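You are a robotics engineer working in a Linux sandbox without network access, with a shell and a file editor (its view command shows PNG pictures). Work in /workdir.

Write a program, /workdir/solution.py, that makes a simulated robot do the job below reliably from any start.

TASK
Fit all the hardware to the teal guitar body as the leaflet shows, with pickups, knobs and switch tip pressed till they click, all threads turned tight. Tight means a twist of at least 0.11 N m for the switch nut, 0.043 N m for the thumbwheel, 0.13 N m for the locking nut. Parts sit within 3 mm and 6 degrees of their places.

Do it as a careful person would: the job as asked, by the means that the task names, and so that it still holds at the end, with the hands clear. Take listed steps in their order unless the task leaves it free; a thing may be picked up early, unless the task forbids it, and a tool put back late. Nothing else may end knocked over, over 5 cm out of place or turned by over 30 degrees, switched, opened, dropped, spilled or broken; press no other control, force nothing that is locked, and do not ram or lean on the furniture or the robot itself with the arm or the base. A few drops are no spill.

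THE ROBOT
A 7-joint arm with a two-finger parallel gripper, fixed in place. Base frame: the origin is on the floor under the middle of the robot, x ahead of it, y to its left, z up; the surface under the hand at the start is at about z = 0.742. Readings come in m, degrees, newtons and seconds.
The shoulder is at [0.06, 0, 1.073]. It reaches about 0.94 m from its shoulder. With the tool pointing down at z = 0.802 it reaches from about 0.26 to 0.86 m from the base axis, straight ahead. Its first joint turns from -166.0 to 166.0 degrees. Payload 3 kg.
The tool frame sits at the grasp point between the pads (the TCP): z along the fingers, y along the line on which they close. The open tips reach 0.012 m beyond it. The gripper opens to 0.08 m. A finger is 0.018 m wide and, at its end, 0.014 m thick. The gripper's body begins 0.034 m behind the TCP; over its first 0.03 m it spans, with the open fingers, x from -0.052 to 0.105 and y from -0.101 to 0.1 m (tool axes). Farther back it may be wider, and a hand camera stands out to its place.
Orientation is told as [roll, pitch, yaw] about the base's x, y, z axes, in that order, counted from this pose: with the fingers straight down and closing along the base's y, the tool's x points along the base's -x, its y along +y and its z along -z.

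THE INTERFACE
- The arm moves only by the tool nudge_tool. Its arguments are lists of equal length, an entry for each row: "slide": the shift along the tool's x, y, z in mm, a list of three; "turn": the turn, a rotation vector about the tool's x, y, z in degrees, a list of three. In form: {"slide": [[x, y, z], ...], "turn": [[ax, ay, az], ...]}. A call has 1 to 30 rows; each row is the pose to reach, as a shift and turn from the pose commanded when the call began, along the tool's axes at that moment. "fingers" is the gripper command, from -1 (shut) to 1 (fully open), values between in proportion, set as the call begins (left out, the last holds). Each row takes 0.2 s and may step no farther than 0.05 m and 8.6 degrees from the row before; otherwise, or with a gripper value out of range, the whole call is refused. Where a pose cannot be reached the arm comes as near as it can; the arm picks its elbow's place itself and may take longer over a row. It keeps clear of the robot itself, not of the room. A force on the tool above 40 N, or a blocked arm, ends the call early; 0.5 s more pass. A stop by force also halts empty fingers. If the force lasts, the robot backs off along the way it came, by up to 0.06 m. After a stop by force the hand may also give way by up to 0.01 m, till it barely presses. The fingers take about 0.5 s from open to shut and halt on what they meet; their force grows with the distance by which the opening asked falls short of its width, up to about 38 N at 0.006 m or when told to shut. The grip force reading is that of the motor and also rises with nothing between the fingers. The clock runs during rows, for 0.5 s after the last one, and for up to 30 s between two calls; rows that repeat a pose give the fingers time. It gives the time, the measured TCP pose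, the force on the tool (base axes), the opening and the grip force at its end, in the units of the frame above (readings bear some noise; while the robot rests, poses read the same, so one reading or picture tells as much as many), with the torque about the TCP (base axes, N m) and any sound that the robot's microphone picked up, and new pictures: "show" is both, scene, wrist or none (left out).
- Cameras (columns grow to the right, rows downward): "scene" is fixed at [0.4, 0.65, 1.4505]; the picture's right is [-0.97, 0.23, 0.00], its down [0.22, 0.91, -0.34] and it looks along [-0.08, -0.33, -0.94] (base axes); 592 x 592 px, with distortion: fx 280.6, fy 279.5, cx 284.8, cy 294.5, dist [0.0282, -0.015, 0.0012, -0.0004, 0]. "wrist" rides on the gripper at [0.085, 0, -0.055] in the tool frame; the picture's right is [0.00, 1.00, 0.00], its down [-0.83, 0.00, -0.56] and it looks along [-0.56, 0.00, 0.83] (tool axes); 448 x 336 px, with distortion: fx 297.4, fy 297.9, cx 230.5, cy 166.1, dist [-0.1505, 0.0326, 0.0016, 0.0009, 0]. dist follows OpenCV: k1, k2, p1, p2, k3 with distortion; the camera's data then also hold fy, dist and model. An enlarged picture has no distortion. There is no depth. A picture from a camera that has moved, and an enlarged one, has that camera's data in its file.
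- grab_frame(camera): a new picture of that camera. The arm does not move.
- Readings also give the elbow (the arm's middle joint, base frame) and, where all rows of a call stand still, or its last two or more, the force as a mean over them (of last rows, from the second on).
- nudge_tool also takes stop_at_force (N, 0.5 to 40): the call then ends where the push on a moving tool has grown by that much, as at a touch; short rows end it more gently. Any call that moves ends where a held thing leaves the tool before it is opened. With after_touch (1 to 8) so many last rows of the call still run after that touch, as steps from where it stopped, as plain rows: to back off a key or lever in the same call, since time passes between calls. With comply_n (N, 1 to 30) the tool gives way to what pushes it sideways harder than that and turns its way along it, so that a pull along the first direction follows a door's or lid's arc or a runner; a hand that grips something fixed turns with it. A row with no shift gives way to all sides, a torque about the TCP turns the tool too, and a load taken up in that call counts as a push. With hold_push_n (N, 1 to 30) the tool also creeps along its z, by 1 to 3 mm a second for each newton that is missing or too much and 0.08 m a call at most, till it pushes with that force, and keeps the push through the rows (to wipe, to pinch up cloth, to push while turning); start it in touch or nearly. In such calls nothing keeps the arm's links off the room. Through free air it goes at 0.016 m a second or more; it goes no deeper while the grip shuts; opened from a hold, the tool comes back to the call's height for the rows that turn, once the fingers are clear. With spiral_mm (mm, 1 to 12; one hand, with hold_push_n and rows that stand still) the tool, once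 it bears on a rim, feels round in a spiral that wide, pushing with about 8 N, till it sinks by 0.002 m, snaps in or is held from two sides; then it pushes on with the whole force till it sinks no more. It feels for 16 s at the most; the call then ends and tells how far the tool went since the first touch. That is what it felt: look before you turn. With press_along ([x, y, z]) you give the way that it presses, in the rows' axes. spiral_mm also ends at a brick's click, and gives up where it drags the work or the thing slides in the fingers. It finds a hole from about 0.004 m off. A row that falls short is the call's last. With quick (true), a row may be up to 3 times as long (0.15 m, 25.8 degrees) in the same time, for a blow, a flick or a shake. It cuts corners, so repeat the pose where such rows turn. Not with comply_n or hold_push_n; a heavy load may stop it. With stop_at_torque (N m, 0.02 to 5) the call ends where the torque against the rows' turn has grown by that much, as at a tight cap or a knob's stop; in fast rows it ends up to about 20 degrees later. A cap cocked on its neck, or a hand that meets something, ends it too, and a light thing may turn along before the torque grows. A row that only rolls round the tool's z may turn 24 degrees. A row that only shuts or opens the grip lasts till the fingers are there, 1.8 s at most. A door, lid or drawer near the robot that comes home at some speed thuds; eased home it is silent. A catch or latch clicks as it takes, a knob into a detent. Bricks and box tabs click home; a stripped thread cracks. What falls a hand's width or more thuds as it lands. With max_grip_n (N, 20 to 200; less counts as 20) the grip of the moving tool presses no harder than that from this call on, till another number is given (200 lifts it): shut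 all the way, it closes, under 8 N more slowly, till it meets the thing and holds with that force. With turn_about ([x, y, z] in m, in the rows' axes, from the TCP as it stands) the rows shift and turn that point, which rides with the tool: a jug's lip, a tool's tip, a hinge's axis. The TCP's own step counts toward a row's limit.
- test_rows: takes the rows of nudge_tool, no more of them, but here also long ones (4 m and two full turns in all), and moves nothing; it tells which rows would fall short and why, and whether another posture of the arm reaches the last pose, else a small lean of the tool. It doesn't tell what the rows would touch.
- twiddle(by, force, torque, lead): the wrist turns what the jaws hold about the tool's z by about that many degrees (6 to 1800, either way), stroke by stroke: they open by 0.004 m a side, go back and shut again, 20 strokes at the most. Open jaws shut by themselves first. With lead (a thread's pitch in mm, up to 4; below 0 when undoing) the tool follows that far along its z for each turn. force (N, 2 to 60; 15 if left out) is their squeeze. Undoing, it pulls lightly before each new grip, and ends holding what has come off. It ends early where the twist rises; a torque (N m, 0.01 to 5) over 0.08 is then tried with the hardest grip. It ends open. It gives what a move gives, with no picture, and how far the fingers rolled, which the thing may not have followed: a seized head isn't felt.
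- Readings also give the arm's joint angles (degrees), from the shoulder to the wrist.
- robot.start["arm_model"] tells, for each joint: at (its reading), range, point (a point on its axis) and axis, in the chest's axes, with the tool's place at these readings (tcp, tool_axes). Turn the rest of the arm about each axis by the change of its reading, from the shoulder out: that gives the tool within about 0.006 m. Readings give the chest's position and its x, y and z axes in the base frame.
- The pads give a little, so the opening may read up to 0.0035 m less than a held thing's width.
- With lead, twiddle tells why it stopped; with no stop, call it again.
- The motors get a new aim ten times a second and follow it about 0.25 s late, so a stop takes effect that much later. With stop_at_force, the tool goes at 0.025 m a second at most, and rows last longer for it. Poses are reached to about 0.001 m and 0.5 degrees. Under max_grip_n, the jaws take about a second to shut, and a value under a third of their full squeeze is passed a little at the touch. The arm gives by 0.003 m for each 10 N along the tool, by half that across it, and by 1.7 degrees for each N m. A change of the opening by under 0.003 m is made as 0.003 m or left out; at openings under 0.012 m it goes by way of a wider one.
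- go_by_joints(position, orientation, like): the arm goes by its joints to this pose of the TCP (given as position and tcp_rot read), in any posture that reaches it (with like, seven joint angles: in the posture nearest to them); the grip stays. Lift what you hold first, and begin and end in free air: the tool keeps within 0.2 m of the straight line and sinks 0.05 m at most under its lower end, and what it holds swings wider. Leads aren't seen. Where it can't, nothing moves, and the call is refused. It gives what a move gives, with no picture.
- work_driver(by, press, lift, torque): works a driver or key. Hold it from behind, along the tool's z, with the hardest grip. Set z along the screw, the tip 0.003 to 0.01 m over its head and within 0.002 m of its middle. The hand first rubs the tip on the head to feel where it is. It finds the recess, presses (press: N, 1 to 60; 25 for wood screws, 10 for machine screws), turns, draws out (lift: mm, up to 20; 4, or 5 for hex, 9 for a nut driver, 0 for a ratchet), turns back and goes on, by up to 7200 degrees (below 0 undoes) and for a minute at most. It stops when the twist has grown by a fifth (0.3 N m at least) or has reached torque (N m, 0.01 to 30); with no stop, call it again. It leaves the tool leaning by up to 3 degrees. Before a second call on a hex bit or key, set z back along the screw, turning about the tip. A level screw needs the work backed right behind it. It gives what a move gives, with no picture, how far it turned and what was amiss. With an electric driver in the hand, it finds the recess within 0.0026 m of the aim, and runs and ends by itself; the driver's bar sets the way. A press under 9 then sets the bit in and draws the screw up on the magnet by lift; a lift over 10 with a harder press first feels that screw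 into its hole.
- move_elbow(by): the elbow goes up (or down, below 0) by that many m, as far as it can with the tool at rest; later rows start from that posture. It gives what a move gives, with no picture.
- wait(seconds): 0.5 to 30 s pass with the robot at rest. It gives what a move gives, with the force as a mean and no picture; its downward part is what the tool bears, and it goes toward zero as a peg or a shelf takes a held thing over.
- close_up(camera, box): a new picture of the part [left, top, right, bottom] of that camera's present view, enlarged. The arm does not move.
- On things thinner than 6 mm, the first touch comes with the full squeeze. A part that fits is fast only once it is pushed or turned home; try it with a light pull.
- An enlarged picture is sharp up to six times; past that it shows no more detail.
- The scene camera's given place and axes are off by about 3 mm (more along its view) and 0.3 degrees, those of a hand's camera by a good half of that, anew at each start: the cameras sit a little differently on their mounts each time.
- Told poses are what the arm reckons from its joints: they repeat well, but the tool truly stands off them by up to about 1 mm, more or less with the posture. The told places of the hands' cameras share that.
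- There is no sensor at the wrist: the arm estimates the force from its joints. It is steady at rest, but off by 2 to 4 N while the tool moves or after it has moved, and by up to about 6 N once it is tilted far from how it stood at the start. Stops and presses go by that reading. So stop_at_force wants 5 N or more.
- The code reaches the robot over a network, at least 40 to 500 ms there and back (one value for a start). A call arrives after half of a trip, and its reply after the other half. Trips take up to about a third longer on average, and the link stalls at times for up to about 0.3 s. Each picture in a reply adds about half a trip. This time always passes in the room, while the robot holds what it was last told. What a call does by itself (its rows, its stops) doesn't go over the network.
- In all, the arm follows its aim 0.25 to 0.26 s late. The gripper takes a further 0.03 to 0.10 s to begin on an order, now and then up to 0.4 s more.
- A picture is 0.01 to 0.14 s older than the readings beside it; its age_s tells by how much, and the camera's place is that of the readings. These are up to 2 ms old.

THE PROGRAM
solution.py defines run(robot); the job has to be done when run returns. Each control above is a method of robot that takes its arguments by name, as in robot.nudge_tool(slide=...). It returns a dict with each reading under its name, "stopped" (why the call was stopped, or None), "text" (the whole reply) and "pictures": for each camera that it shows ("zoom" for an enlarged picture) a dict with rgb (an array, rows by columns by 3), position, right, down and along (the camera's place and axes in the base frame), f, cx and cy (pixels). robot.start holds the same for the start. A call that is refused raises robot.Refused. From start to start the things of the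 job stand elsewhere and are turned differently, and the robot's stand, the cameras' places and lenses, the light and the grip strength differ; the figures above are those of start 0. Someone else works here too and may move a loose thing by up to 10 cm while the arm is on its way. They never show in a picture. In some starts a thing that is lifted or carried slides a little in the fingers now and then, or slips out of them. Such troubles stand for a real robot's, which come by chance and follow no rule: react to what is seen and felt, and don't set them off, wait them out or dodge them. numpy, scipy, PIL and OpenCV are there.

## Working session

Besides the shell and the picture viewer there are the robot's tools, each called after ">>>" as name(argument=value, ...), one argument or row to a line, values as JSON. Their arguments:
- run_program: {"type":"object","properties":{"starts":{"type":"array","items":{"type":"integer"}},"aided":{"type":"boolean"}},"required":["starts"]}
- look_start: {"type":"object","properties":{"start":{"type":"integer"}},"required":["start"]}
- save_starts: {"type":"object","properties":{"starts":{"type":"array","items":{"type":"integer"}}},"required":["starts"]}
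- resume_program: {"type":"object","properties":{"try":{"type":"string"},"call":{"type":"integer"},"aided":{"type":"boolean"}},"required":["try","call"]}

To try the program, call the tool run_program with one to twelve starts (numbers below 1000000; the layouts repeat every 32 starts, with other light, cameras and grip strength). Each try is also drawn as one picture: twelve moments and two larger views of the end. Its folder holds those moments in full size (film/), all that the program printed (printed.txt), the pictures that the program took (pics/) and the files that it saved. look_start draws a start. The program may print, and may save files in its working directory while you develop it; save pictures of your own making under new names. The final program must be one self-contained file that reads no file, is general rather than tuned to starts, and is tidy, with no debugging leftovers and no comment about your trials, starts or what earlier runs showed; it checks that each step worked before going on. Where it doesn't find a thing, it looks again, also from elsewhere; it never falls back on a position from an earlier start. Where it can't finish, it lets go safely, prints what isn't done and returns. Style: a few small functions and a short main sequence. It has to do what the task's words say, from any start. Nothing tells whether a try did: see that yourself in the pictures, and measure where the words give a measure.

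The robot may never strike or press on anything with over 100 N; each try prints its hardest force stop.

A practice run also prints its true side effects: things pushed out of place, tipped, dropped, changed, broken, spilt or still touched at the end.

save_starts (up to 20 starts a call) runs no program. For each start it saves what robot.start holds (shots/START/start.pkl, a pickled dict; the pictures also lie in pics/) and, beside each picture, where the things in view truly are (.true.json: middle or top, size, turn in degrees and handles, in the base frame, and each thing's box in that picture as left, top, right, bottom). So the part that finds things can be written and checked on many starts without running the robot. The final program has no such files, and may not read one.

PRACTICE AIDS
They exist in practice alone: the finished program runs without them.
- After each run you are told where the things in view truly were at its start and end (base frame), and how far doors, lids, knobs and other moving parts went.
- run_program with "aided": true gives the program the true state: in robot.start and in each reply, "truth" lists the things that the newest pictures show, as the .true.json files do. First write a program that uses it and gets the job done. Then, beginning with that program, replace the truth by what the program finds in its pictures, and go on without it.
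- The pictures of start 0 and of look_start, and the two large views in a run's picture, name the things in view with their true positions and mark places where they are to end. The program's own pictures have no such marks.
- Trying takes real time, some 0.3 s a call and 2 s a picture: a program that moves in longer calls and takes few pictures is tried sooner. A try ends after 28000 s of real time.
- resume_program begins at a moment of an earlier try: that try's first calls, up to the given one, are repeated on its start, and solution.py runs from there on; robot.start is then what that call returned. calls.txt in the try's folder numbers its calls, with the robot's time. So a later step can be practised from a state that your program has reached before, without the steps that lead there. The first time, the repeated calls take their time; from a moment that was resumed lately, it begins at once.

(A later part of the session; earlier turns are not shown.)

```bash
cd /workdir; cat src/g_bench.py src/h_look.py
```

```text
# ---------------------------------------------------------------- the bench and moving about over it

MAP_CORNER, MAP_CELL, MAP_SIZE = np.array([-720.0, -380.0]), 2.0, (720, 380)
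CAUTION = (20, 3, 0.4)  # the cost of each millimetre that the hand dips into a thing, and into two margins round it
LEAFLETS = [np.concatenate([grid(np.linspace(*xs, 9), [y], (TABLE, z)) for y, z in np.linspace(*zip(ys, zs), 7)])
            for xs, ys, zs in KEEP_OUT[:2]]


class Part:
    """A piece of hardware, where it was last seen, and the grasps that have failed on it."""

    def __init__(self, name, frame, score):
        self.name, self.kind, self.shape = name, KINDS[name], KINDS[name].shape
        self.frame, self.score, self.failed, self.cocked = frame, score, [], False

    def covers(self, points, margin):
        return self.shape.distance(apply(inverse(self.frame), points)) < margin

    def overlaps(self, other):
        gap = np.linalg.norm(self.frame[:2, 3] - other.frame[:2, 3])
        return gap < 7 or gap < 110 and any(
            a.covers(apply(b.frame, b.shape.inner * 0.8), 0.5).any() for a, b in ((self, other), (other, self)))

    @property
    def lowest(self):
        return apply(self.frame, self.shape.points)[:, 2].min()

    @property
    def tilt(self):
        return angle(self.frame[:3, 2], Z)


def map_cells(points):
    cells = np.round((points[..., :2] - MAP_CORNER) / MAP_CELL).astype(int)
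    return tuple(np.moveaxis(np.clip(cells, 0, np.subtract(MAP_SIZE, 1)), -1, 0))


def bare_heights():
    """The heights of the bench with the bare body and the furniture on it."""
    heights = np.full(MAP_SIZE, TABLE, np.float32)
    for xs, ys, zs in KEEP_OUT:
        (left, right), (front, back) = map_cells(np.c_[xs, ys])
        area = heights[left:right + 1, front:back + 1]
        np.maximum(area, np.linspace(*zs, back + 1 - front), out=area)
    cv2.fillPoly(heights, [np.int32(np.c_[map_cells(OUTLINE)[::-1]])], 0)
    for seat in CAVITIES:
        (left, right), (front, back) = map_cells(seat.shape.box(pose(seat.spot), 0)[[0, -1]])
        heights[left + 1:right, front + 1:back] = CAVITY_FLOOR
    for seat in POSTS + STUDS + POTS + [SWITCH]:
        points = seat.shape.points + seat.spot
        np.maximum.at(heights, map_cells(points), points[:, 2])
    return heights


class Relief:
    """A height map of things that the hand must not touch."""

    def __init__(self, heights, clouds):
        heights = heights.copy()
        for points in clouds:
            np.maximum.at(heights, map_cells(points), points[:, 2])
        self.maps = [cv2.dilate(heights, cv2.getStructuringElement(cv2.MORPH_ELLIPSE, (k, k))) for k in (1, 3, 9)]

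    def depths(self, points):
        """How deep the points dip into the map as it is, a little widened, and widened further."""
        cells = map_cells(points)
        return np.maximum([(heights[cells] - points[..., 2]).max() for heights in self.maps], 0)

    def risk(self, points):
        return self.depths(points) @ CAUTION


class Bench:
    """What is known of the work: the parts, the measured seats and the things in the way."""

    def __init__(self, robot):
        self.arm, self.heights, self.clutter = Arm(robot), bare_heights(), np.zeros((0, 3))
        self.loose, self.fitted, self.seats, self.leads, self.boards = [], [], {}, {}, {}
        self.cast, self.load = np.zeros(3), None

    def missing(self):
        """How many parts of each kind are still to be fitted."""
        return collections.Counter(step.name for step in STEPS) - collections.Counter(p.name for p in self.fitted)

    def likely(self, name):
        """The loose parts of this name, the surest first."""
        return sorted((part for part in self.loose if part.name == name), key=lambda part: -part.score)

    def relief(self, without=None, floor=TABLE):
        loose = [part for name, count in self.missing().items() for part in self.likely(name)[:count]]
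        parts = [part for part in loose + self.fitted if part is not without and part.score > 0.3]
        clouds = [apply(part.frame, part.shape.points) for part in parts] + list(self.boards.values())
        return Relief(np.maximum(self.heights, floor), clouds)

    def lose(self, part, place):
        """Forget a part that is not where it was taken to be, and keep the place as a lead."""
        self.loose = [other for other in self.loose if other is not part]
        self.leads.setdefault(part.name, []).append(place[:2])


def route(bench, goal, opening):
    """The simplest way to a pose that keeps the hand and its load clear, and whether it is tight all the same."""
    arm, relief = bench.arm, bench.relief(floor=-20)
    hand = np.r_[PALM, finger_points(0, arm.width), finger_points(opening, opening)]
    if bench.load:
        hand = np.r_[hand, apply(bench.load.frame, bench.load.shape.points[::7])]

    def raised(tool, level, front):
        return pose((tool[0, 3], min(tool[1, 3], front), max(tool[2, 3], level)), tool[:3, :3])

    options = []
    for level, front in [(None, None)] + [(z, y) for y in (np.inf, 90, 0) for z in (20, 70, 130)]:
        way = [goal] if level is None else [raised(arm.tool, level, np.inf), raised(arm.tool, level, front),
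                                            raised(goal, level, front), raised(goal, level, np.inf), goal]
        poses = arm.path(way, 14)
        depths = np.array([relief.depths(apply(tool, hand) - Z * 8) for tool in poses])
        strain = sum(np.clip(arm.overreach(tool), 0, 20) for tool in poses)
        cost = np.minimum(depths, 20).sum(0) @ CAUTION + 2 * strain + len(options)
        options.append((cost, way, (depths > (12, 60, 60)).any()))
        if options[-1][0] < len(options):
            break
    return min(options, key=lambda option: option[0])[1:]


def travel(bench, goal, **options):
    """Go to a pose, slowly where the way is tight, and by way of the perch if it fails; tells whether it got there."""
    arm = bench.arm
    for attempt in range(2):
        way, tight = route(bench, goal, options.get("opening", arm.width))
        guard = dict(stop_at_force=12) if tight or attempt else {}
        if arm.move(*way, **options, **guard):
            return True
        if not attempt and (not bench.load or holding(bench)):
            unwind(bench)
        else:
            return False


def unwind(bench):
    """Take the hand to the perch and bring the arm's joints back to the middle of their ranges."""
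    arm = bench.arm
    way, tight = route(bench, arm.perch(), arm.width)
    arm.move(*way, **(dict(stop_at_force=12) if tight else {}))
    if arm.tool[2, 3] > 90 and arm.tool[1, 3] < 130:
        arm.unwind()


def viewpoints(bench, target, distance, slant, count):
    """Tool poses from which the camera looks at a target from well-spread sides."""
    arm, relief, options = bench.arm, bench.relief(), []
    hand, gaze = np.r_[PALM, finger_points(80, 80)], turn(-Y * 28) @ Z
    for side in range(0, 360, 15):
        for roll, lean in ((0, slant), (40, slant), (-40, slant), (80, slant), (-80, slant), (0, slant + 15),
                           (60, slant + 15), (-60, slant + 15), (110, slant), (-110, slant)):
            back, rotation = turn(Z * side) @ turn(Y * lean) @ Z, upright(side + 180 + roll)
            rotation = turn(swing(rotation @ gaze, -back)) @ rotation
            tool = pose(target + back * distance - rotation @ LENS[:3, 3], rotation)
            sight = target + np.outer(np.linspace(35, distance, 20), back) - Z * 8
            if arm.overreach(tool) < 0 and not relief.depths(np.r_[apply(tool, hand) - Z * 15, sight])[2]:
                options.append((side, tool, abs(roll) / 5 + lean - slant + abs(wrapped(side + 90)) / 15))
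                break
    chosen = []

    def merit(option):
        return min([abs(wrapped(option[0] - side)) for side, _, _ in chosen] + [90]) - option[2]

    for _ in range(min(count, len(options))):
        chosen.append(max(options, key=merit))
    for _ in range(len(chosen)):
        chosen.pop(0)
        chosen.append(max(options, key=merit))
    tools = sorted((tool for _, tool, _ in chosen), key=lambda tool: arm.posture(tool)[6])
    yaw = arm.posture(arm.tool, arm.wrist)[6]
    return min(tools, tools[::-1], key=lambda order: sum(abs(arm.posture(tool)[6] - yaw) for tool in order[:1]))


def photograph(bench, boxes, distance, slant, count):
    """Pictures of these clouds of points from several sides, a list for each side."""
    groups = []
    if bench.arm.wound_up:
        unwind(bench)
    for tool in viewpoints(bench, np.concatenate(boxes).mean(0), distance, slant, count):
        travel(bench, tool, rest=2, opening=80)
        groups.append([bench.arm.shoot(box, LEAFLETS) for box in boxes])
    return groups


def close_views(bench, shape, frame, margin, count=2):
    return sum(photograph(bench, [shape.box(frame, margin)], 150 + shape.size[1] / 4, 33, count), [])


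# ---------------------------------------------------------------- finding the body, the seats and the parts

def teal_patch(picture):
    """How well, and at what pose in the base frame, the body's outline covers teal in a plain picture."""
    axis = np.arange(-1000, 1000, 5.0)
    rays = grid(axis, axis, [BODY_TOP - 6]).reshape(len(axis), -1, 3) - np.array(picture["position"]) * 1000
    rays = rays @ np.c_[picture["right"], picture["down"]] / np.maximum(rays @ picture["along"], 1)[..., None]
    bend = np.polyval([picture["dist"][1], picture["dist"][0], 1], np.minimum((rays ** 2).sum(-1, keepdims=True), 2.2))
    pixels = np.clip((picture["cx"], picture["cy"]) + picture["f"] * rays * bend, -9, 9999)
    inside = ((pixels > 0) & (pixels < picture["rgb"].shape[1::-1])).all(-1)
    hue, saturation, value = cv2.split(cv2.cvtColor(lookup(picture["rgb"], pixels), cv2.COLOR_RGB2HSV))
    teal = (inside & (hue > 50) & (hue < 93) & (saturation > 45) & (value > 50)).T.astype(np.float32)
    fits = []
    for yaw in range(0, 360, 3):
        corners = np.int32((OUTLINE @ turn(Z * yaw)[:2, :2].T / 5 + 50) * 16)
        body = cv2.fillPoly(np.zeros((101, 101), np.float32), [corners], 1, shift=4)
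        rim = cv2.dilate(body, np.ones((9, 9))) - body
        _, score, _, spot = cv2.minMaxLoc(cv2.filter2D(teal, -1, body / body.sum() - 0.7 * rim / rim.sum()))
        fits.append((score, pose((*axis[list(spot)], BODY_TOP), turn(Z * yaw))))
    return best(fits)


def sight_body(arm):
    """The body's rough pose from the scene camera, or else from the hand camera as the arm looks about."""
    start, fits = arm.tool, [teal_patch(arm.robot.start["pictures"]["scene"])]
    for sweep in (-25, 25, -50, 50):
        if best(fits)[0] > 0.45:
            break
        arm.move(pose(rotation=turn(Z * sweep)) @ start)
        fits += [teal_patch(arm.robot.grab_frame(camera=camera)["pictures"][camera]) for camera in ("scene", "wrist")]
    return best(fits)[1]


def calibrate(bench):
    """Find how the hand camera sits on its mount from a sight of the finger pads against the body."""
    arm, fits = bench.arm, []
    for yaw in (180, 90, 20):
        travel(bench, pose((50, 0, 85), upright(yaw) @ turn(Y * 44)), rest=2, opening=80)
        shape = pads(arm.width)
        views = [arm.shoot_hand(Y * side * (arm.width / 2 + 7) + grid(*[(-14, 14)] * 3)) for side in (-1, 1)]
        seen = slide(shape, pose(), views, (7, 7, 7), 1.0)
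        fits.append(refine(shape, seen, views, (1, 0.8) + FINE, (3, 3, 3, 0.02, 0.02, 0.02), pose()))
        if fits[-1][0] > 0.55:
            break
    arm.mount = inverse(best(fits)[1]) @ LENS


def find_body(bench):
    """Make the body's frame the working one, fixed by the two pickup cavities."""
    arm, outlines = bench.arm, Shape(2.0)
    for seat in CAVITIES:
        outlines.add(pose(seat.spot), *seat.shape.edges[::2].transpose(1, 0, 2))
    arm.rebase(sight_body(arm))
    calibrate(bench)
    for span in (60, 90, 120):
        views = sum(photograph(bench, [outlines.box(pose(), (span - 10, span - 10, 0))], 240 + span, 22, 2), [])
        guesses = [slide(outlines, pose(rotation=turn(Z * yaw)), views, (span, span, 0), 3.0) for yaw in range(-6, 7, 3)]
        support, body = best(refine(outlines, guess, views, (3, 2) + COARSE, FLAT) for guess in guesses)
        if support > 0.45:
            top = apply(body, grid(np.linspace(-110, 60, 18), (-55, 55), [0]))
            bench.cast = np.mean([view.colour(top) for view in views], axis=0) - TEAL
            return arm.rebase(pose(body[:3, 3], turn(Z * heading(body[:3, 0]))))
    raise Trouble("the guitar body was not found")


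def measure_seat(bench, seat):
    """Where a post, stud, shaft or cavity stands, measured from close by while it is still bare."""
    nominal = pose(seat.spot)
    for count in (2, 3, 4):
        if seat in bench.seats:
            break
        views = close_views(bench, seat.shape, nominal, 7, count)
        guess = slide(seat.shape, nominal, views, (3.5, 3.5, 1.5), 0.7)
        support, frame = refine(seat.shape, guess, views, FINE, (3, 3, 1, 0.1, 0.1, 0.1 if seat.shape.round else 1))
        if support > 0.3:
            bench.seats[seat] = frame
    if seat not in bench.seats:
        raise Trouble("its place on the body was not found")
    return bench.seats[seat]


def measure_place(bench, step):
    """The pose on the body's top over which a step's part belongs."""
    frames = [measure_seat(bench, seat) for seat in step.seats]
    along = frames[0][:3, 3] - frames[1][:3, 3] if len(frames) == 2 else frames[0][:3, 1]
    return pose(np.mean(frames, axis=0)[:3, 3], turn(Z * (heading(along) - 90)))


def map_boards(bench, views, centre):
    """Note where a board lies, if it reaches well into this patch."""
    for spot in BOARD_SPOTS:
        if np.abs(spot[:2] - centre).max() < 100:
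            guesses = [slide(BOARD, pose(spot, turn(Z * yaw)), views, (60, 90, 0), 4.0) for yaw in range(-12, 13, 3)]
            support, frame = best(refine(BOARD, guess, views, (4, 3, 2) + COARSE, FLAT) for guess in guesses)
            if support > 0.38:
                frame[2, 3] = spot[2]
                bench.boards[spot] = apply(frame, grid(np.arange(-69, 70, 1.4), np.arange(-151, 152, 1.4), [0]))


def survey(bench, centre):
    """Photograph a patch of the bench and bring the parts and obstacles known in it up to date."""
    half, centre = 160, np.clip(centre, (-560, -150), (560, 200))
    if abs(centre[0]) < 270:
        centre[1] = min(centre[1], 90)
    floors = (TABLE, -23, -2) if abs(centre[0]) < 300 else (TABLE,)
    quarters = [grid((-15 * i, half * i), (-15 * j, half * j), (TABLE, floors[-1] + 25)) + (*centre, 0)
                for i in (-1, 1) for j in (-1, 1)]
    groups, found = photograph(bench, quarters, 385, 24, 4), []
    if len(groups) < 2:
        return
    map_boards(bench, sum(groups, []), centre)
    for floor in floors[::-1]:
        volume = Volume(groups, centre, half, floor)
        found += [Part(name, frame, score) for name, count in bench.missing().items()
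                  for score, frame in volume.find(KINDS[name], bench.cast, count + 2) if score > 0.15]
    found = [part for part in found if -6 < part.lowest - bench.heights[map_cells(part.frame[:3, 3])] < 30]
    found += [part for part in bench.loose if np.abs(part.frame[:2, 3] - centre).max() > half - 60]
    bench.loose = []
    for part in sorted(found, key=lambda part: -part.score):
        if len(bench.likely(part.name)) < 5 and not any(part.overlaps(other) for other in bench.loose + bench.fitted):
            bench.loose.append(part)
    bench.clutter = np.concatenate([points[(np.abs(points[:, :2] - centre).max(1) < half - 25) == fresh]
                                    for points, fresh in ((bench.clutter, False), (volume.ridges(), True))])


def inspect(bench, part):
    """Measure a part from close by; tells whether it is there."""
    shape = part.shape
    views = close_views(bench, shape, part.frame, 12, 2 if part.tilt < 15 and part.score > 0.4 else 3)
    if len(views) < 2:
        return False
    guesses = [refine(shape, slide(shape, part.frame, views, (4, 4, 3), 1.0), views, COARSE[2:], FREE)]
    if guesses[0][0] < 0.6:
        floor = max(part.lowest - 11, TABLE)
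        volume = Volume([[view] for view in views], part.frame[:2, 3], shape.size[1] / 2 + 25, floor)
        guesses += volume.find(part.kind, bench.cast, 2)
    support, frame = best(refine(shape, guess, views, FINE, FREE) for _, guess in guesses)
    part.score = support * likeness(part.kind, [frame], views, bench.cast)[0] ** 0.3
    if part.score < (0.25 if shape.round or shape.size[0] < 20 else 0.36):
        return False
    part.frame = right_way_up(part.kind, frame, views)
    return True


def locate(bench, name):
    """A loose part of this name, measured from close by; the search widens until one is found."""
    patches, refuted = list(PATCHES[:4] * bool(bench.fitted) + PATCHES[4:]), []
    for _ in range(30):
        part = next((part for part in bench.likely(name)
                     if sum(apart(part.frame, frame) < 15 for frame in refuted) < 2), None)
        promising = part is not None and part.score > 0.4
        if bench.leads.get(name) and not promising:
            survey(bench, bench.leads[name].pop())
        elif part:
            if inspect(bench, part):
                return part
            refuted += [part.frame] * (1 if promising else 2)
            bench.loose.remove(part)
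            if promising:
                bench.lose(part, part.frame[:3, 3])
        elif patches:
            survey(bench, patches.pop(0))
        else:
            break
    raise Trouble("it was not found")
```

```bash
cd /workdir; cat src/i_grasp.py src/j_fit.py
```

```text
# ---------------------------------------------------------------- picking up and setting down

MOST_LEAN = 48
PAD_SWEEP = grid((-6, -2, 2, 6), np.arange(-45, 45, 0.75), (-2, 4, 7, 9.6))


def laid(rotation, up):
    """A long part's axes, renamed so that z is whichever of its four long sides faces most nearly this way."""
    return max((rotation @ turn(Y * roll) for roll in (0, 90, 180, 270)), key=lambda axes: axes[:, 2] @ up)


def grasp_options(part):
    """Tool poses that would grasp a part, and what is awkward about each, the least awkward first."""
    size = part.shape.size
    if part.shape.round:
        axes = turn(Z * heading(part.frame[:3, 2])) @ turn(Y * part.tilt)
        spins, slides = [(spin, 0) for spin in range(0, 360, 10)], (0, -3, 3, -6, 6)
    else:
        axes, slides = laid(part.frame[:3, :3], Z), np.array([0, -0.15, 0.15, -0.3, 0.3]) * size[1]
        spins = [(90 + spin + skew, abs(skew) + spin % 180 / 2)
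                 for spin in range(0, 360, 90 if size[1] < 70 else 180) for skew in (0, -12, 12, -24, 24)]
    spin, pitch, roll = grid(range(len(spins)), range(-176, 180, 8), (0, -9, 9, -18, 18, -27, 27)).T
    spin, skew = np.array(spins)[spin].T
    rotations = axes @ Rotation.from_euler("ZYX", np.c_[spin, 180 + pitch, roll], degrees=True).as_matrix()
    lean = np.degrees(np.arccos(np.clip(-rotations[:, 2, 2], -1, 1)))
    left_over = np.maximum(np.abs(pitch) - MOST_LEAN, 0)
    topples = left_over > np.degrees(np.arctan2(size[0], size[2])) - 12
    awkward = 0.25 * lean + 1.5 * np.abs(roll) + skew + 0.5 * left_over + 30 * topples
    options = [(awkward[k] + 2 * abs(extra) + 0.5 * abs(along) + 25 * bool(along or pitch[k]), k, along, extra)
               for k in np.nonzero(lean < 50)[0] for along in slides
               for extra in (0, -1.5, 1.2, *(-4.5, -9)[:int(size[2] / 12)])]
    for cost, k, along, extra in sorted(options):
        depth = extra + (min(part.kind.lift, 9) if pitch[k] and part.shape.round else part.kind.lift)
        spot = part.frame[:3, 3] + along * (rotations[k][:, 0] if part.shape.round else axes[:, 1])
        yield cost, pose(spot - rotations[k][:, 2] * depth, rotations[k])


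def in_fingers(part, tool):
    """The pose in the tool's frame that a part takes as the pads close on it."""
    held = inverse(tool) @ part.frame
    if part.shape.round:
        align = swing(held[:3, 2], held[:3, 2] * (1, 0, 1))
    else:
        across = held[:3, np.abs(held[1, :3]).argmax()]
        align = swing(across, Y * np.sign(across[1]))
    return pose(held[:3, 3] * (1, 0, 1), turn(align) @ held[:3, :3])


def standing(up):
    """The tool's rotation that brings a direction in its frame as near to the vertical as the hand can lean."""
    lean = swing(upright(180) @ up, Z)
    return turn(unit(lean) * min(np.linalg.norm(lean), MOST_LEAN)) @ upright(180)


def breadth(part, held):
    """The size of the part's main block along the line on which the fingers close, were it held like this."""
    (_, core, radius, low, high), line = part.shape.blocks[0], np.abs(held[1, :3])
    return 2 * (core @ line[:2] + radius * np.hypot(*line[:2])) + (high - low) * line[2]


def pinch(part, tool):
    """Where along their way the two pads would meet a part, or None if they would miss its flanks."""
    held, back = in_fingers(part, tool), inverse(part.frame) @ tool
    swept = apply(back, PAD_SWEEP)
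    inside = part.shape.distance(swept) < 0.3
    if inside.any() and np.ptp(swept[inside] @ held[1, :3]) > 0.96 * breadth(part, held) - 1:
        return PAD_SWEEP[inside, 1].min(), PAD_SWEEP[inside, 1].max()


def plan_grasp(bench, part):
    """The least awkward grasp that is within reach and clear of other things: its cost, pose and opening."""
    arm, relief, plans = bench.arm, bench.relief(part), [(400, None, None)]
    clutter = Relief(np.full(MAP_SIZE, TABLE), [bench.clutter[~part.covers(bench.clutter, 4)]])
    cloud = apply(part.frame, part.shape.points[::5])
    floor = part.lowest + min(part.kind.lift + part.shape.size[2] / 2 - 12.2, 0.5)
    for cost, tool in grasp_options(part):
        if cost > plans[-1][0]:
            break
        palm = relief.risk(apply(tool, np.r_[PALM, PALM[::3] - Z * 25]))
        if cost + palm > plans[-1][0]:
            continue
        strain = arm.overreach(tool)
        cost += 0.3 * max(strain + 20, 0) + 20 * sum(near(tool, failed, 8, 25) for failed in part.failed)
        flanks = cost + palm < plans[-1][0] and strain < 0 and pinch(part, tool)
        local = apply(inverse(tool), cloud)
        if not flanks or np.ptp(flanks) > 72 or local[:, 2].min() < -28:
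            continue
        tool, width = tool @ pose(Y * np.mean(flanks)), np.ptp(flanks)
        fingers = apply(tool, finger_points(width - 2, width + 7))
        cost += palm + relief.risk(np.r_[fingers, fingers[::3] - tool[:3, 2] * 25])
        cost += np.minimum(clutter.depths(fingers), 6) @ (1.5, 1, 0.4) + 8 * max(floor - fingers[:, 2].min(), 0)
        cost += 0.005 * abs(arm.posture(tool)[6] - 90)
        if part.shape.round and part.tilt > 50:
            down = standing(part.frame[:3, 2] @ tool[:3, :3])[2]
            cost += 4 * max((local @ down).min() - (finger_points(0, 0) @ down).min(), 0)
        if cost < plans[-1][0]:
            plans.append((cost, tool, width + 7))
    return plans[-1]


def holding(bench):
    """Whether the fingers still hold the load; if they don't, it is noted as lost here."""
    arm, part = bench.arm, bench.load
    if part and arm.width < 0.6 * breadth(part, part.frame):
        bench.lose(part, arm.tool[:3, 3])
        bench.load = None
    return bench.load is not None


def release(bench):
    arm, part = bench.arm, bench.load
    part.frame, part.score, part.failed, bench.load = arm.tool @ part.frame, 1, [], None
    arm.grip(arm.width + 8)


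def pick(bench, part, tool, opening):
    """Grasp a part and lift it; tells whether it came."""
    arm = bench.arm
    part.failed.append(tool)
    if not travel(bench, tool @ pose(-Z * 35), opening=opening):
        return False
    if arm.move(tool @ pose(-Z * 12), pace=10, stop_at_force=9) or apart(arm.tool, tool) < 14:
        arm.move(tool, pace=3, stop_at_force=8) or arm.move(tool, pace=1, stop_at_force=8)
    if pinch(part, arm.tool @ pose(Z * 1.6)):
        held = in_fingers(part, arm.tool)
        arm.grip(0)
        if breadth(part, held) - 4 < arm.width < opening - 4:
            bench.loose.remove(part)
            bench.clutter = bench.clutter[~part.covers(bench.clutter, 4)]
            part.cocked = not near(arm.tool @ held, part.frame, np.inf, 7)
            part.frame, bench.load = held, part
            arm.rise(35)
            return holding(bench)
        arm.grip(opening)
    arm.move(tool @ pose(-Z * 35), pace=12)
    return False


def measure_load(bench):
    """Look how the load sits between the fingers."""
    part, fits = bench.load, []
    view = bench.arm.shoot_hand(part.shape.box(part.frame, 6))
    for pitch in (0, -12, 12, -25, 25):
        guess = pose(part.frame[:3, 3], turn(Y * pitch) @ part.frame[:3, :3])
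        guess = slide(part.shape, guess, [view], (4.5, 0, 4.5), 0.6)
        support, frame = refine(part.shape, guess, [view], FINE, (2, 0.3, 2, 2, 8, 2), part.frame)
        fits.append((support - 0.01 * apart(frame, part.frame) - 0.002 * angle(frame[:3, 2], part.frame[:3, 2]), frame))
    part.frame = best(fits + [(0.2, part.frame)])[1]


def held_plainly(part):
    """Whether the load sits upright and centred in the fingers, ready to be fitted."""
    (along, _, depth), square = part.frame[:3, 3], part.shape.round or abs(part.frame[1, 0]) > 0.9
    return (square and not part.cocked and angle(part.frame[:3, 2], -Z) < 10
            and abs(along) < 2 + part.shape.size[1] / 15 and -2.5 < depth - part.kind.lift < 4)


def resting_pose(bench, yaw):
    """The tool pose that stands the load on the free place, as upright as the hand can lean."""
    part = bench.load
    up = part.frame[:3, 2] if part.shape.round else laid(part.frame[:3, :3], -Z)[:, 2]
    rotation = turn(Z * yaw) @ standing(up)
    lowest = (np.r_[apply(part.frame, part.shape.points), finger_points(*[bench.arm.width] * 2)] @ rotation[2]).min()
    return pose(REST - rotation @ part.frame[:3, 3] * (1, 1, 0) - Z * lowest, rotation)


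def set_down(bench):
    """Put the load down on the free place of the body's top."""
    arm, part, relief = bench.arm, bench.load, bench.relief()
    hand = np.r_[PALM, finger_points(arm.width, arm.width + 8), apply(part.frame, part.shape.inner)]

    def cost(yaw):
        tool = resting_pose(bench, yaw)
        strain = arm.overreach(tool)
        return relief.depths(apply(tool, hand)) @ (20, 3, 1) + abs(yaw) / 60 + 1000 * (strain > 0) + max(strain + 40, 0)

    yaw = min(range(-180, 180, 15), key=cost)
    arrived = travel(bench, shifted(resting_pose(bench, yaw), Z * 30))
    if not holding(bench):
        return
    if arrived:
        measure_load(bench)
        arm.move(shifted(resting_pose(bench, yaw), Z * 7), pace=8)
    arm.move(shifted(arm.tool, -Z * (15 if arrived else arm.tool[2, 3] - TABLE)), pace=1.5, stop_at_force=6)
    release(bench)
    arm.rise(40)
    if arrived and part.tilt < 45:
        part.frame = pose(REST + Z * part.shape.size[2] / 2, turn(swing(part.frame[:3, 2], Z)) @ part.frame[:3, :3])
    bench.loose.append(part)


def touch_down(bench, tool, opening):
    """Come down on something with the fingertips, expecting it at this pose; tells whether it was felt."""
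    return (travel(bench, shifted(tool, Z * 25), opening=opening)
            and bench.arm.move(shifted(tool, Z * 5), pace=6, stop_at_force=9)
            and not bench.arm.move(shifted(tool, -Z * 6), pace=1, stop_at_force=6))


def drag(bench, part):
    """Draw a part toward open ground with the tip of one wide-open finger on its top."""
    arm, relief, hand = bench.arm, bench.relief(part), np.r_[PALM, finger_points(80, 80)]
    cloud = apply(part.frame, part.shape.points)
    top = np.r_[part.frame[:2, 3], cloud[:, 2].max()]
    ground = REST if part.lowest > CAVITY_FLOOR else np.array([np.copysign(320, top[0]), 60, 0])

    def swept(points, pull):
        return np.concatenate([points + pull * share for share in (0, 0.25, 0.5, 0.75, 1)])

    def hindrance(pull):
        return relief.depths(swept(cloud + Z * 2, pull)[len(cloud):])[0] * 3 + np.linalg.norm((top + pull - ground)[:2])

    def awkwardness(tool):
        points = apply(tool, hand)
        return (relief.risk(np.r_[swept(points, pull), points + Z * 25]) + angle(tool[:3, 2], -Z)
                + 5 * max(arm.overreach(tool) + 15, 0))

    pull, tools = min((turn(Z * yaw) @ X * 45 for yaw in range(0, 360, 15)), key=hindrance), []
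    for yaw, pitch, roll, side in grid(range(0, 360, 15), range(-40, 41, 8), (0, 8, 16), (-1, 1)):
        rotation = upright(yaw) @ turn(Y * pitch) @ turn(X * roll * side)
        tip = np.array([0, 47 * side, 12]) + (8, 6, 0) * np.sign(-rotation[2].round(2))
        tools.append(pose(top - rotation @ tip, rotation))
    if touch_down(bench, min(tools, key=awkwardness), 80):
        start = arm.tool
        arm.move(shifted(start, -Z * 2.5), shifted(start, pull - Z * 2.5), pace=4, stop_at_force=20)
        part.frame, part.failed = shifted(part.frame, (arm.tool - start)[:3, 3] * (1, 1, 0)), []
    arm.rise(30)


def topple(bench, part):
    """Roll a long part that lies on its side over its lower edge, with the fingertips on the edge above it."""
    arm, (_, core, radius, low, high) = bench.arm, part.shape.blocks[0]
    ahead = unit(np.cross(part.frame[:3, 1], Z))
    ahead *= -np.copysign(1, ahead @ part.frame[:3, 2])
    corners = apply(part.frame, grid((-core[0] - radius, core[0] + radius), [0], (low, high)))
    edge, axis = corners[(corners @ (ahead - Z)).argmax()], np.cross(Z, ahead)
    lever, rotation = Z * np.ptp(corners[:, 2]) - ahead * 3, upright(heading(ahead) % 180)
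    if touch_down(bench, pose(edge + lever + ahead * 7.5 + Z * 12, rotation), 30):
        arm.move(*(shifted(arm.tool, turn(axis * tip) @ lever - lever - Z) for tip in range(0, 61, 10)), pace=3)
        part.frame = pose(edge - ahead * 4, turn(axis * 90)) @ shifted(part.frame, -edge)
    arm.rise(35)


def fetch(bench, name):
    """Get a part into a plain grasp, by way of open ground and the free place if it lies badly."""
    patience = 150
    for _ in range(14):
        part = locate(bench, name)
        if not part.shape.round and part.tilt > 55 and np.linalg.norm((part.frame[:3, 3] - REST)[:2]) < 14:
            topple(bench, part)
            continue
        cost, tool, opening = plan_grasp(bench, part)
        if tool is None or cost + 30 * len(part.failed) > patience:
            drag(bench, part)
            patience += 40
        elif pick(bench, part, tool, opening):
            if held_plainly(part):
                return part
            set_down(bench)
    raise Trouble("it could not be picked up")


# ---------------------------------------------------------------- fitting

TWIST = 0.19  # N m, more than any of the threads needs
TURNS = 6  # from a thread's start to its end


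def over(part, place, height):
    """The tool pose that holds the load upright at this height over its place."""
    rotation = turn(swing(upright(90) @ part.frame[:3, 2], Z)) @ upright(90)
    if not part.shape.round:
        askew = wrapped(2 * (heading(place[:3, 1]) - heading(rotation @ part.frame[:3, 1]))) / 2
        rotation = turn(Z * askew) @ rotation
    return pose(place[:3, 3] + Z * height - rotation @ part.frame[:3, 3], rotation)


def lower(bench, step, place):
    """Bring the load down onto its seat, feeling round if it lands on the rim; tells whether it went on."""
    arm, part, clicks = bench.arm, bench.load, bench.arm.clicks

    def way_left():
        return (arm.tool @ part.frame)[2, 3] - place[2, 3] - step.touch

    arrived = travel(bench, over(part, place, step.over + 14))
    for _ in range(3):
        if not holding(bench) or not arrived:
            return False
        measure_load(bench)
        if not held_plainly(part):
            return False
        arm.move(over(part, place, step.over + 7), pace=8)
        arm.move(over(part, place, step.over + 2.5), pace=4)
        for attempt, force in enumerate((7, 14, 14, 14)):
            if attempt > 1:
                arm.feel()
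            beyond = 1 if step.action == "lay" else 6
            arm.move(shifted(arm.tool, -Z * (way_left() + beyond)), pace=2, stop_at_force=force)
            if way_left() < 1.8 or arm.clicks > clicks or not holding(bench):
                return holding(bench)
        arm.rise(step.over + 10 - step.touch - way_left(), pace=6)
    return False


def press(arm, clicks):
    """Press down until there is one more click than counted."""
    for force in (20, 30):
        if arm.clicks <= clicks:
            arm.move(shifted(arm.tool, -Z * 22), pace=1.5, stop_at_force=force)


def push(bench, part, clicks):
    """Press a part home with the shut fingertips."""
    top = part.frame[:3, 3] + Z * part.shape.size[2] / 2
    if touch_down(bench, pose(top + Z * 12, upright(90)), 0):
        press(bench.arm, clicks)


def screw(arm, step, place, height):
    """Run a threaded part down in long strokes, then tighten it; tells whether the twist was felt."""
    kind, pitch = KINDS[step.name], (step.touch - step.home) / TURNS
    width = kind.shape.size[0]

    def centre(height, yaw):
        arm.move(pose(place[:3, 3] + Z * (height + kind.lift), upright(yaw)), pace=8, opening=width + 9)

    centre(height, 90)
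    for _ in range(int((height - step.home) / pitch * 360 / 285)):
        arm.roll(-185 - arm.wrist, 0, width + 9)
        arm.rows([pose(place[:3, 3] + Z * (height + kind.lift), upright(arm.posture(arm.tool)[6]))])
        arm.roll(285, pitch * 285 / 360, width - 4)
        height -= pitch * 285 / 360
    arm.roll(-45 - arm.wrist, 0, width + 9)
    centre(step.home + 0.7, 135)
    arm.note(arm.robot.twiddle(by=480, force=32, torque=TWIST, lead=pitch))
    return "torque asked" in arm.stopped


def finish(bench, step, place, part, clicks):
    """Fasten a part that sits on its seat and look whether it is home."""
    arm, height = bench.arm, step.touch
    for attempt in range(3):
        if step.action == "screw":
            fast = screw(arm, step, place, height) or height < step.home + 1
        else:
            if attempt:
                push(bench, part, clicks)
            fast = step.action == "lay" or arm.clicks > clicks
        arm.rise(40)
        part.frame, part.score = shifted(place, Z * (step.home if fast else height)), 1
        if not inspect(bench, part):
            if fast and step.action != "lay":
                return True
            bench.lose(part, place[:3, 3])
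            return False
        x, y, height = part.frame[:3, 3] - place[:3, 3]
        seated = np.hypot(x, y) < 2.5 and part.tilt < 6
        if fast and (step.action == "press" or seated and height < step.home + 2):
            return True
        if step.action == "lay" or not seated:
            bench.loose.append(part)
            return False
    raise Trouble("it would not go home")


def assemble(bench, step):
    """Do one step of the leaflet."""
    arm, place = bench.arm, measure_place(bench, step)
    for _ in range(6):
        part, clicks = fetch(bench, step.name), arm.clicks
        if lower(bench, step, place):
            if step.action == "press":
                press(arm, clicks)
            release(bench)
            if finish(bench, step, place, part, clicks):
                part.frame, part.score = shifted(place, Z * step.home), 1
                return bench.fitted.append(part)
        elif holding(bench):
            set_down(bench)
    raise Trouble("it would not go onto its place")


def withdraw(bench):
    """Put down what is held and take the hand clear."""
    if holding(bench):
        set_down(bench)
    travel(bench, pose((0, -120, 200), upright(90)))


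def run(robot):
    bench = Bench(robot)
    try:
        find_body(bench)
    except Trouble as trouble:
        return print(f"Nothing is fitted: {trouble}.")
    try:
        for centre in PATCHES[:4]:
            survey(bench, centre)
        for step in STEPS:
            assemble(bench, step)
        print("All the hardware is fitted.")
    except (Trouble, robot.Refused) as trouble:
        left = [step.name for step in STEPS[len(bench.fitted):]]
        print(f"Stopped at the {left[0]}: {trouble}. Not fitted: {', '.join(left)}.")
    withdraw(bench)
```

```bash
cd /workdir; cat dev/harness.py dev/build.py dev/ed.py dev/lg.py dev/data.py; cat dev/dry.py; ls; ls runs 2>/dev/null | tail -5
```

```text
# ================================================================ practice harness
import pickle, time, os, signal, sys, traceback, re
np.set_printoptions(precision=1, suppress=True, linewidth=220)
LOG=open('log.txt','w'); H=dict(depth=0,t=0,n=0,truth=[],tag=[],shots=[],ov=0,bench=None,last={})
TN={'small pickup ring':'small ring','large pickup ring':'large ring','switch washer':'washer'}
def log(*a): print(f"{H['t']:6.0f} {H['n']:4d}",' '*H['depth'],*a,file=LOG,flush=True)
class Dog:
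    def __init__(s,r,limit,calls):
        s.r,s.t0,s.limit,s.calls,s.start,s.Refused=r,time.time(),limit,calls,r.start,r.Refused; signal.alarm(limit+600)
    def __getattr__(s,k):
        if H['n']>s.calls or time.time()-s.t0>s.limit: raise SystemExit('watchdog')
        def call(**kw):
            H['n']+=1
            try: r=getattr(s.r,k)(**kw)
            except s.Refused as e: log('REFUSED',k,e); raise
            H['t']=r.get('time_s',H['t']); H['last']=r
            if r.get('truth') is not None: H['truth']=r['truth']
            if r.get('heard'): log('heard',r['heard'])
            if k=='twiddle': log('twiddle',(r.get('stopped') or '')[:150],f"{r['position'][2]:.4f}")
            elif k=='go_by_joints': log('unwind',H.get('joints'),r['joint angles'])
            elif 'spiral_mm' in kw: log('spiral',r.get('stopped'),r['text'].split('chest axes')[-1][50:260].replace('\n',' | '),(inverse(H['bench'].arm.origin)@np.r_[np.array(r['position'])*1000,1])[:3],r['ft_force'])
            elif r.get('stopped'): log('stop',('touch' if 'changed by' in r['stopped'] else r['stopped'][:70]),'at',(inverse(H['bench'].arm.origin)@np.r_[np.array(r['position'])*1000,1])[:3])
            elif k=='nudge_tool' and 'short' in r['text']: log('short',r['joint angles'],(inverse(H['bench'].arm.origin)@np.r_[np.array(r['position'])*1000,1])[:3])
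            H['joints']=r.get('joint angles',H.get('joints'))
            if kw.get('fingers')==-1: H['shut']=r['grip_width']*1000
            return r
        return call
def true_near(name,frame):
    T=H['truth']; T=T['things'] if isinstance(T,dict) else T; o=H['bench'].arm.origin; out=[]
    for t in T:
        if 'centre' not in t: continue
        d=frame[:3,3]-apply(inverse(o),np.array(t['centre'])*1000)
        if np.linalg.norm(d)<30: out.append((np.linalg.norm(d),f"[{TN.get(t['name'],t['name'])} err {d} tilt {t.get('tilt')} yaw {wrapped(t.get('yaw',0)-heading(o[:3,0])):.0f}]"))
    return min(out)[1] if out else '[no truth]'
def P(f): return f'{f[:3,3]} tilt {angle(f[:3,2],Z):.0f} yaw {heading(f[:3,0]):.0f}'
def G(f): return f'{f[:3,3]} axis {turn_vector(turn(swing(-Z,f[:3,2])))}'
def show(name,sh,T,vs):
    for v in vs:
        I=v.rgb[...,::-1].copy()
        for p in v.project(apply(T,visible(sh,T,v)[::2,0]))[0]: cv2.circle(I,(int(p[0]*8+.5),int(p[1]*8+.5)),7,(0,0,255),-1,cv2.LINE_AA,3)
        H['ov']+=1; cv2.imwrite(f"o{H['ov']:03d}_{name.replace(' ','')}.jpg",I[::-1,::-1],[1,80])
_vinit=View.__init__
def vinit(s,picture,frame,screens=()):
    _vinit(s,picture,frame,screens); H['views']=H.get('views',[])[-7:]+[s]
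    H['shots'].append(dict(jpg=cv2.imencode('.jpg',s.rgb[...,::-1],[1,95])[1],f=s.f,c=s.centre,frame=frame,clear=cv2.imencode('.png',s.clear)[1],tag=list(H['tag']),n=H['n'],truth=H['truth']))
View.__init__=vinit
def wrap(name,before=None,after=None):
    fn=globals()[name]
    def w(*a,**k):
        tag=before(*a,**k) if before else None
        if tag is not None: log(name,tag); H['depth']+=1
        H['tag'].append((name,H['n'],str(tag)))
        try: r=fn(*a,**k)
        except Trouble as e: log(name,'TROUBLE',e); raise
        finally:
            H['tag'].pop()
            if tag is not None: H['depth']-=1
        if after:
            m=after(r,*a,**k)
            if m is not None: log(name,'->',m)
        return r
    globals()[name]=w
def a_views(r,*a,**k): H['close']=r; H['supports']=[]
def a_refine(r,*a,**k): H['support']=r[0]; H.setdefault('supports',[]).append(round(r[0],2))
def b_inspect(b,p): H.setdefault('looks',[]).append(dict(n=H['n'],name=p.name,guess=p.frame,score=p.score,cast=b.cast))
def a_inspect(r,b,p):
    H['looks'][-1].update(end=H['n'],frame=p.frame,ok=r,after=p.score,truth=true_near(p.name,p.frame))
    show(('in_' if r else 'no_')+p.name,p.shape,p.frame,H['close']); return f"{p.name} {r} score {p.score:.2f} {H['supports'][:1]+H['supports'][-5:]} {P(p.frame)} {true_near(p.name,p.frame)}"
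def a_seat(r,b,s):
    if s in H.setdefault('seen',[]): return None
    H['seen'].append(s); show('seat',s.shape,r,H['close']); return f"{s.spot} off {r[:3,3]-s.spot} yaw {heading(r[:3,0]):.1f} {H['supports']}"
def b_load(b): H['was']=b.load.frame; H['supports']=[]
def a_load(r,b):
    p=b.load; show('hand_'+p.name,p.shape,p.frame,H['views'][-1:]); return f"{G(p.frame)} was {H['was'][:3,3]} w {b.arm.width:.1f} {H['supports']} {true_near(p.name,b.arm.tool@p.frame)}"
def a_survey(r,b,c):
    return f"cpu {time.process_time():.0f} clutter {len(b.clutter)} "+'; '.join(f'{p.name} {p.score:.2f} {p.frame[:3,3].round().astype(int)} {p.tilt:.0f}' for p in b.loose if np.abs(p.frame[:2,3]-c).max()<160)
def a_plan(r,b,p):
    c,tool,op=r
    if tool is None: return 'none'
    return f"cost {c:.0f} lean {angle(tool[:3,2],-Z):.0f} yaw {b.arm.posture(tool)[6]:.0f} open {op:.0f} {G(inverse(tool)@p.frame)} depths {b.relief(p).depths(apply(tool,np.r_[PALM,finger_points(op-9,op)]))} reach {b.arm.overreach(tool):.0f}"
def a_travel(r,b,goal,**k):
    if not r: return f"MISSED {goal[:3,3]} at {b.arm.tool[:3,3]} joints {H['last'].get('joint angles')}"
def b_find(b): H['bench']=b; return ''
def where(b):
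    p=b.load; return f"w {b.arm.width:.1f} part at {P(b.arm.tool@p.frame)}" if p else f"w {b.arm.width:.1f} empty"
wrap('refine',None,a_refine); wrap('close_views',None,a_views); wrap('inspect',b_inspect,a_inspect); wrap('measure_seat',None,a_seat); wrap('measure_load',b_load,a_load)
wrap('survey',lambda b,c:np.round(c),a_survey); wrap('plan_grasp',None,a_plan); wrap('travel',None,a_travel)
wrap('find_body',b_find,lambda r,b:f"{P(b.arm.origin)} support {H['support']:.2f} cast {(b.cast*100).round()} shoulder {b.arm.shoulder}")
wrap('calibrate',None,lambda r,b:f"{(b.arm.mount@inverse(LENS))[:3,3]} {H['supports']}")
wrap('assemble',lambda b,s:f'==== {s.name} {s.seats[0].spot}',lambda r,b,s:f'cpu {time.process_time():.0f} real {time.time()-H["t0"]:.0f}')
wrap('drag',lambda b,p:P(p.frame),lambda r,b,p:P(p.frame)); wrap('touch_down',lambda b,t,o:f'{t[:3,3]} lean {angle(t[:3,2],-Z):.0f} yaw {b.arm.posture(t)[6]:.0f} depths {b.relief().depths(apply(t,PALM))} reach {b.arm.overreach(t):.0f}',lambda r,*a:r)
wrap('pick',None,lambda r,b,p,*a:f"{r} shut {H.pop('shut',-1):.1f} {where(b)}"); wrap('set_down',lambda b:''); wrap('topple',lambda b,p:'')
wrap('lower',None,lambda r,b,s,pl:f'{r} {where(b)} place {pl[:3,3]}'); wrap('press',None,lambda r,a,c:f"{r} tool {a.tool[:3,3]} {where(H['bench'])}")
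wrap('screw',lambda a,s,p,h:f'from {h:.1f}',lambda r,*a:r); wrap('finish',None,lambda r,*a:r); wrap('push',lambda b,p,c:'')
_run=run
def run(robot):
    H['t0']=time.time(); m=re.search(r'start(\d+)',os.getcwd()); log(os.getcwd(),os.cpu_count())
    SETUP(robot)
    try: _run(Dog(robot,LIMIT,3500))
    except BaseException: log(traceback.format_exc()); print(traceback.format_exc()[-600:])
    finally:
        pickle.dump(dict(shots=H['shots'],looks=H.get('looks'),origin=H['bench'].arm.origin,start=robot.start),open('shots.pkl','wb')); print('real',round(time.time()-H['t0']),'cpu',round(time.process_time()),'robot',round(H['t']),'calls',H['n'])
LIMIT=4500
def SETUP(robot): pass
# build.py [plan]  plan: python dict start -> step indices (default: all); 'final' writes the bare program
import sys,glob
src=''.join(open(f).read() for f in sorted(glob.glob('/workdir/src/?_*.py')))
if sys.argv[1:2]!=['final']:
    plan={k:list(v) for k,v in (eval(sys.argv[1]) if len(sys.argv)>1 else {}).items()}
    src+=open('/workdir/dev/harness.py').read()+f'''
def SETUP(robot):
    plan={plan}; m=re.search(r'start(\\d+)',os.getcwd()); H['start']=int(m[1]) if m else -1
    keep=plan.get(H['start'],plan.get('*',list(range(19))))
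    log('steps',keep); ALL=list(STEPS); done=[ALL[k] for k in keep]; inner=assemble
    def some(b,s):
        if not any(s is d for d in done): return
        try: inner(b,s)
        except Trouble:
            if holding(b): set_down(b)
    globals()['assemble']=some
'''
    if len(sys.argv)>2: src+=open(sys.argv[2]).read()
open('/workdir/solution.py','w').write(src); compile(src,'s','exec'); print(len(src.splitlines()),'lines')
import glob
def sub(f,old,new):
    p=glob.glob(f'/workdir/src/{f}_*.py')[0]; s=open(p).read(); assert s.count(old)==1,(f,s.count(old),old[:70]); open(p,'w').write(s.replace(old,new))
def between(f,a,b,new):
    p=glob.glob(f'/workdir/src/{f}_*.py')[0]; s=open(p).read(); i=s.index(a); j=s.index(b,i+1) if b else len(s); open(p,'w').write(s[:i]+new+s[j:])
# lg.py RUN START [regex to begin at] [lines] : compact view of a log
import sys,re
L=open(f'/workdir/runs/{sys.argv[1]}_start{sys.argv[2]}/log.txt').read().splitlines()
pat=sys.argv[3] if len(sys.argv)>3 else '===='; n=int(sys.argv[4]) if len(sys.argv)>4 else 40
k=[i for i,l in enumerate(L) if re.search(pat,l)][0]; out=[]
for l in L[k:]:
    if re.search(r'survey ->|assemble ->|twiddle|finish -> True|screw from',l): continue
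    l=re.sub(r'^ *\d+ +(\d+) +',r'\1 ',l); l=re.sub(r'stop nudge_tool stopped in row \d+: the force on the tool changed by as much as was aske F \[[^]]*\]','touch',l)
    l=re.sub(r'\[(0\.\d+,? ?)+\]','',l) if 'inspect' in l or 'measure_load' in l else l
    l=re.sub(r'-0\.(?=[ \]])','0',l); l=re.sub(r'\.(?=[ \]])','',l); l=re.sub(r' +',' ',l).replace('[ ','[').replace(' ]',']').replace(' ->','').replace('measure_','').replace('plan_grasp','plan').replace(' part at','')
    l=re.sub(r' yaw -?\d+','',l) if not re.search('ring|pickup|bridge|tail|plan',l) else l
    out.append(l[:190])
print('\n'.join(out[:n]))
import pickle,sys,cv2,glob,numpy as np
sys.path.insert(0,'/workdir/dev')
from truth import truth
from mont import mont
np.set_printoptions(precision=2,suppress=True,linewidth=200)
def load(upto='z'):
    g={}
    for f in sorted(glob.glob('/workdir/src/?_*.py')):
        if f.split('/')[-1][0]<=upto: exec(compile(open(f).read(),f,'exec'),g)
    return g
def old_survey(g,s,run='015'):
    D=pickle.load(open(f'/workdir/runs/{run}_start{s}/data.pkl','rb')); body=D['body']; body[2,3]=784; back=g['inverse'](body); grid=g['grid']
    def un(p):
        tool=back@p['tool']; scr=[g['apply'](tool,grid((-10,10),np.array([39,70])*sd,(13,-37))) for sd in (-1,1)]
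        scr+=[np.r_[grid(np.linspace(x0,x1,9),[164,322],[-44]),grid(np.linspace(x0,x1,9),[322],[243]),grid(np.linspace(x0,x1,9),[243],[100])] for x0,x1 in ((-213,213),(-720,-437))]
        return g['View'](dict(rgb=cv2.imdecode(p['png'],1),f=p['f'],cx=p['c'][0],cy=p['c'][1]),back@p['frame'],scr)
    return body,[[[un(p) for p in gr] for gr in G] for c,G in D['patches']]
NAMES={'small pickup ring':'small ring','large pickup ring':'large ring','switch washer':'washer'}
def true_parts(g,s,body):
    return [(NAMES.get(t['name'],t['name']),g['apply'](g['inverse'](body),np.array(t['centre'])*1000),t['tilt'],t['yaw']-g['heading'](body[:3,0])) for t in truth(s)]
def shots(g,run,s):
    D=pickle.load(open(f'/workdir/runs/{run}_start{s}/shots.pkl','rb')); out=[]
    for p in D['shots']:
        v=g['View'](dict(rgb=cv2.imdecode(p['jpg'],1)[...,::-1].copy(),f=p['f'],cx=p['c'][0],cy=p['c'][1]),p['frame']); v.clear=cv2.imdecode(p['clear'],0); v.tag=p['tag']; v.n=p['n']; v.truth=p['truth']; out.append(v)
    return D['origin'],out
def surveys(V):
    S={}
    for v in V:
        t=[t for t in v.tag if t[0]=='survey']
        if t: S.setdefault(t[0][1:],[]).append(v)
    return [(k[0],np.array(k[1].strip('[]').split(),float),[vs[i:i+4] for i in range(0,len(vs),4)]) for k,vs in S.items()]
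def ortho(g,views,centre,half,z,res=.5):
    ax=np.arange(-half,half,res); G=np.stack(np.meshgrid(centre[0]+ax,centre[1]-ax),-1); G=np.dstack([G,np.full(G.shape[:2],z)]); I=np.zeros(G.shape,np.uint8)
    for v in views:
        px=v.project(G)[0]; m=g['lookup'](v.clear,px)>0; I[m]=g['lookup'](v.rgb,px)[m][:,::-1]
    return I
# kinematic stand-in: exercises the motion code with perception replaced by the truth
from t13 import *
import os
os.makedirs('/tmp/dry',exist_ok=True); os.chdir('/tmp/dry')
s=int(sys.argv[1]); L=layout(s); st=pickle.load(open(f'/workdir/shots/{s}/start.pkl','rb')); body=L.arm.origin
class Fake:
    Refused=ValueError
    def __init__(f): f.start=st; f.T=body@L.arm.tool; f.w=80; f.j=st['joint angles'][6]; f.t=0; f.jr=[0,0]
    def reply(f,**k):
        return dict(dict(position=f.T[:3,3]/1000,tcp_rot=Rotation.from_matrix(f.T[:3,:3]@DOWN).as_euler('xyz',degrees=True),grip_width=f.w/1000,stopped=None,text='',time_s=f.t,ft_force=[0,0,0],**{'joint angles':[0]*6+[f.j]}),**k)
    def nudge_tool(f,slide,turn,fingers=None,stop_at_force=None,**kw):
        assert 1<=len(slide)<=30,len(slide); T0=f.T; prev=np.eye(4); extra={}
        for a,b in zip(slide,turn):
            T=pose(a,g['turn'](b)); d=inverse(prev)@T; tv=turn_vector(d[:3,:3]); prev=T
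            assert np.linalg.norm(d[:3,3])<=50,d[:3,3]; assert np.linalg.norm(tv)<=(24 if np.linalg.norm(tv[:2])<.05 else 8.6),tv
            N=T0@T; f.j+=tv[2]+wrapped(heading(N[:3,3]-(60,0,0))-heading(f.T[:3,3]-(60,0,0))); f.T=N; f.t+=.2; f.jr=[min(f.jr[0],f.j),max(f.jr[1],f.j)]
        f.t+=.5
        if fingers is not None: f.w=(fingers+1)*40
        if fingers==-1 and f.part: f.w=np.ptp(apply(in_fingers(f.part,inverse(body)@f.T),f.part.shape.points)[:,1])-1
        if stop_at_force==6: extra['stopped']='changed by'
        if stop_at_force in (20,30): extra['heard']='snap'
        return f.reply(**extra)
    def go_by_joints(f,position,orientation,like): f.T=pose(np.array(position)*1000,Rotation.from_euler('xyz',orientation,degrees=True).as_matrix()@DOWN); f.j=like[6]; return f.reply()
    def twiddle(f,**k): f.t+=20; return f.reply(stopped='torque asked')
    def close_up(f,camera,box):
        C=f.T@LENS; return dict(pictures=dict(zoom=dict(rgb=np.zeros((336,448,3),np.uint8),f=900,cx=224,cy=168,right=C[:3,0],down=C[:3,1],along=C[:3,2])))
F=Fake(); F.part=None
def fb(b): b.arm.rebase(body); b.loose=L.loose; [b.seats.__setitem__(x,pose(x.spot)) for q in STEPS for x in q.seats]; b.loose+=[Part(n,pose((250+40*k,-120,-36)),1) for k,n in enumerate((b.missing()-collections.Counter(p.name for p in b.loose)).elements())]
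def insp(b,p): g['close_views'](b,p.shape,p.frame,12); F.part=p; return True
def ml(b): b.arm.shoot_hand(b.load.shape.box(b.load.frame,6))
g.update(find_body=fb,inspect=insp,measure_load=ml,survey=lambda b,c:g['photograph'](b,[np.array([[*c,-30.]])],385,24,4))
exec(open('/workdir/dev/harness.py').read(),g); g['H'].update(supports=[],support=0,close=[]); g['run'](F); print(F.jr)
dev
pics
runs
shots
solution.py
src
start0
v
020_start53
020_start55
020_start59
020_start62
020_start8
```

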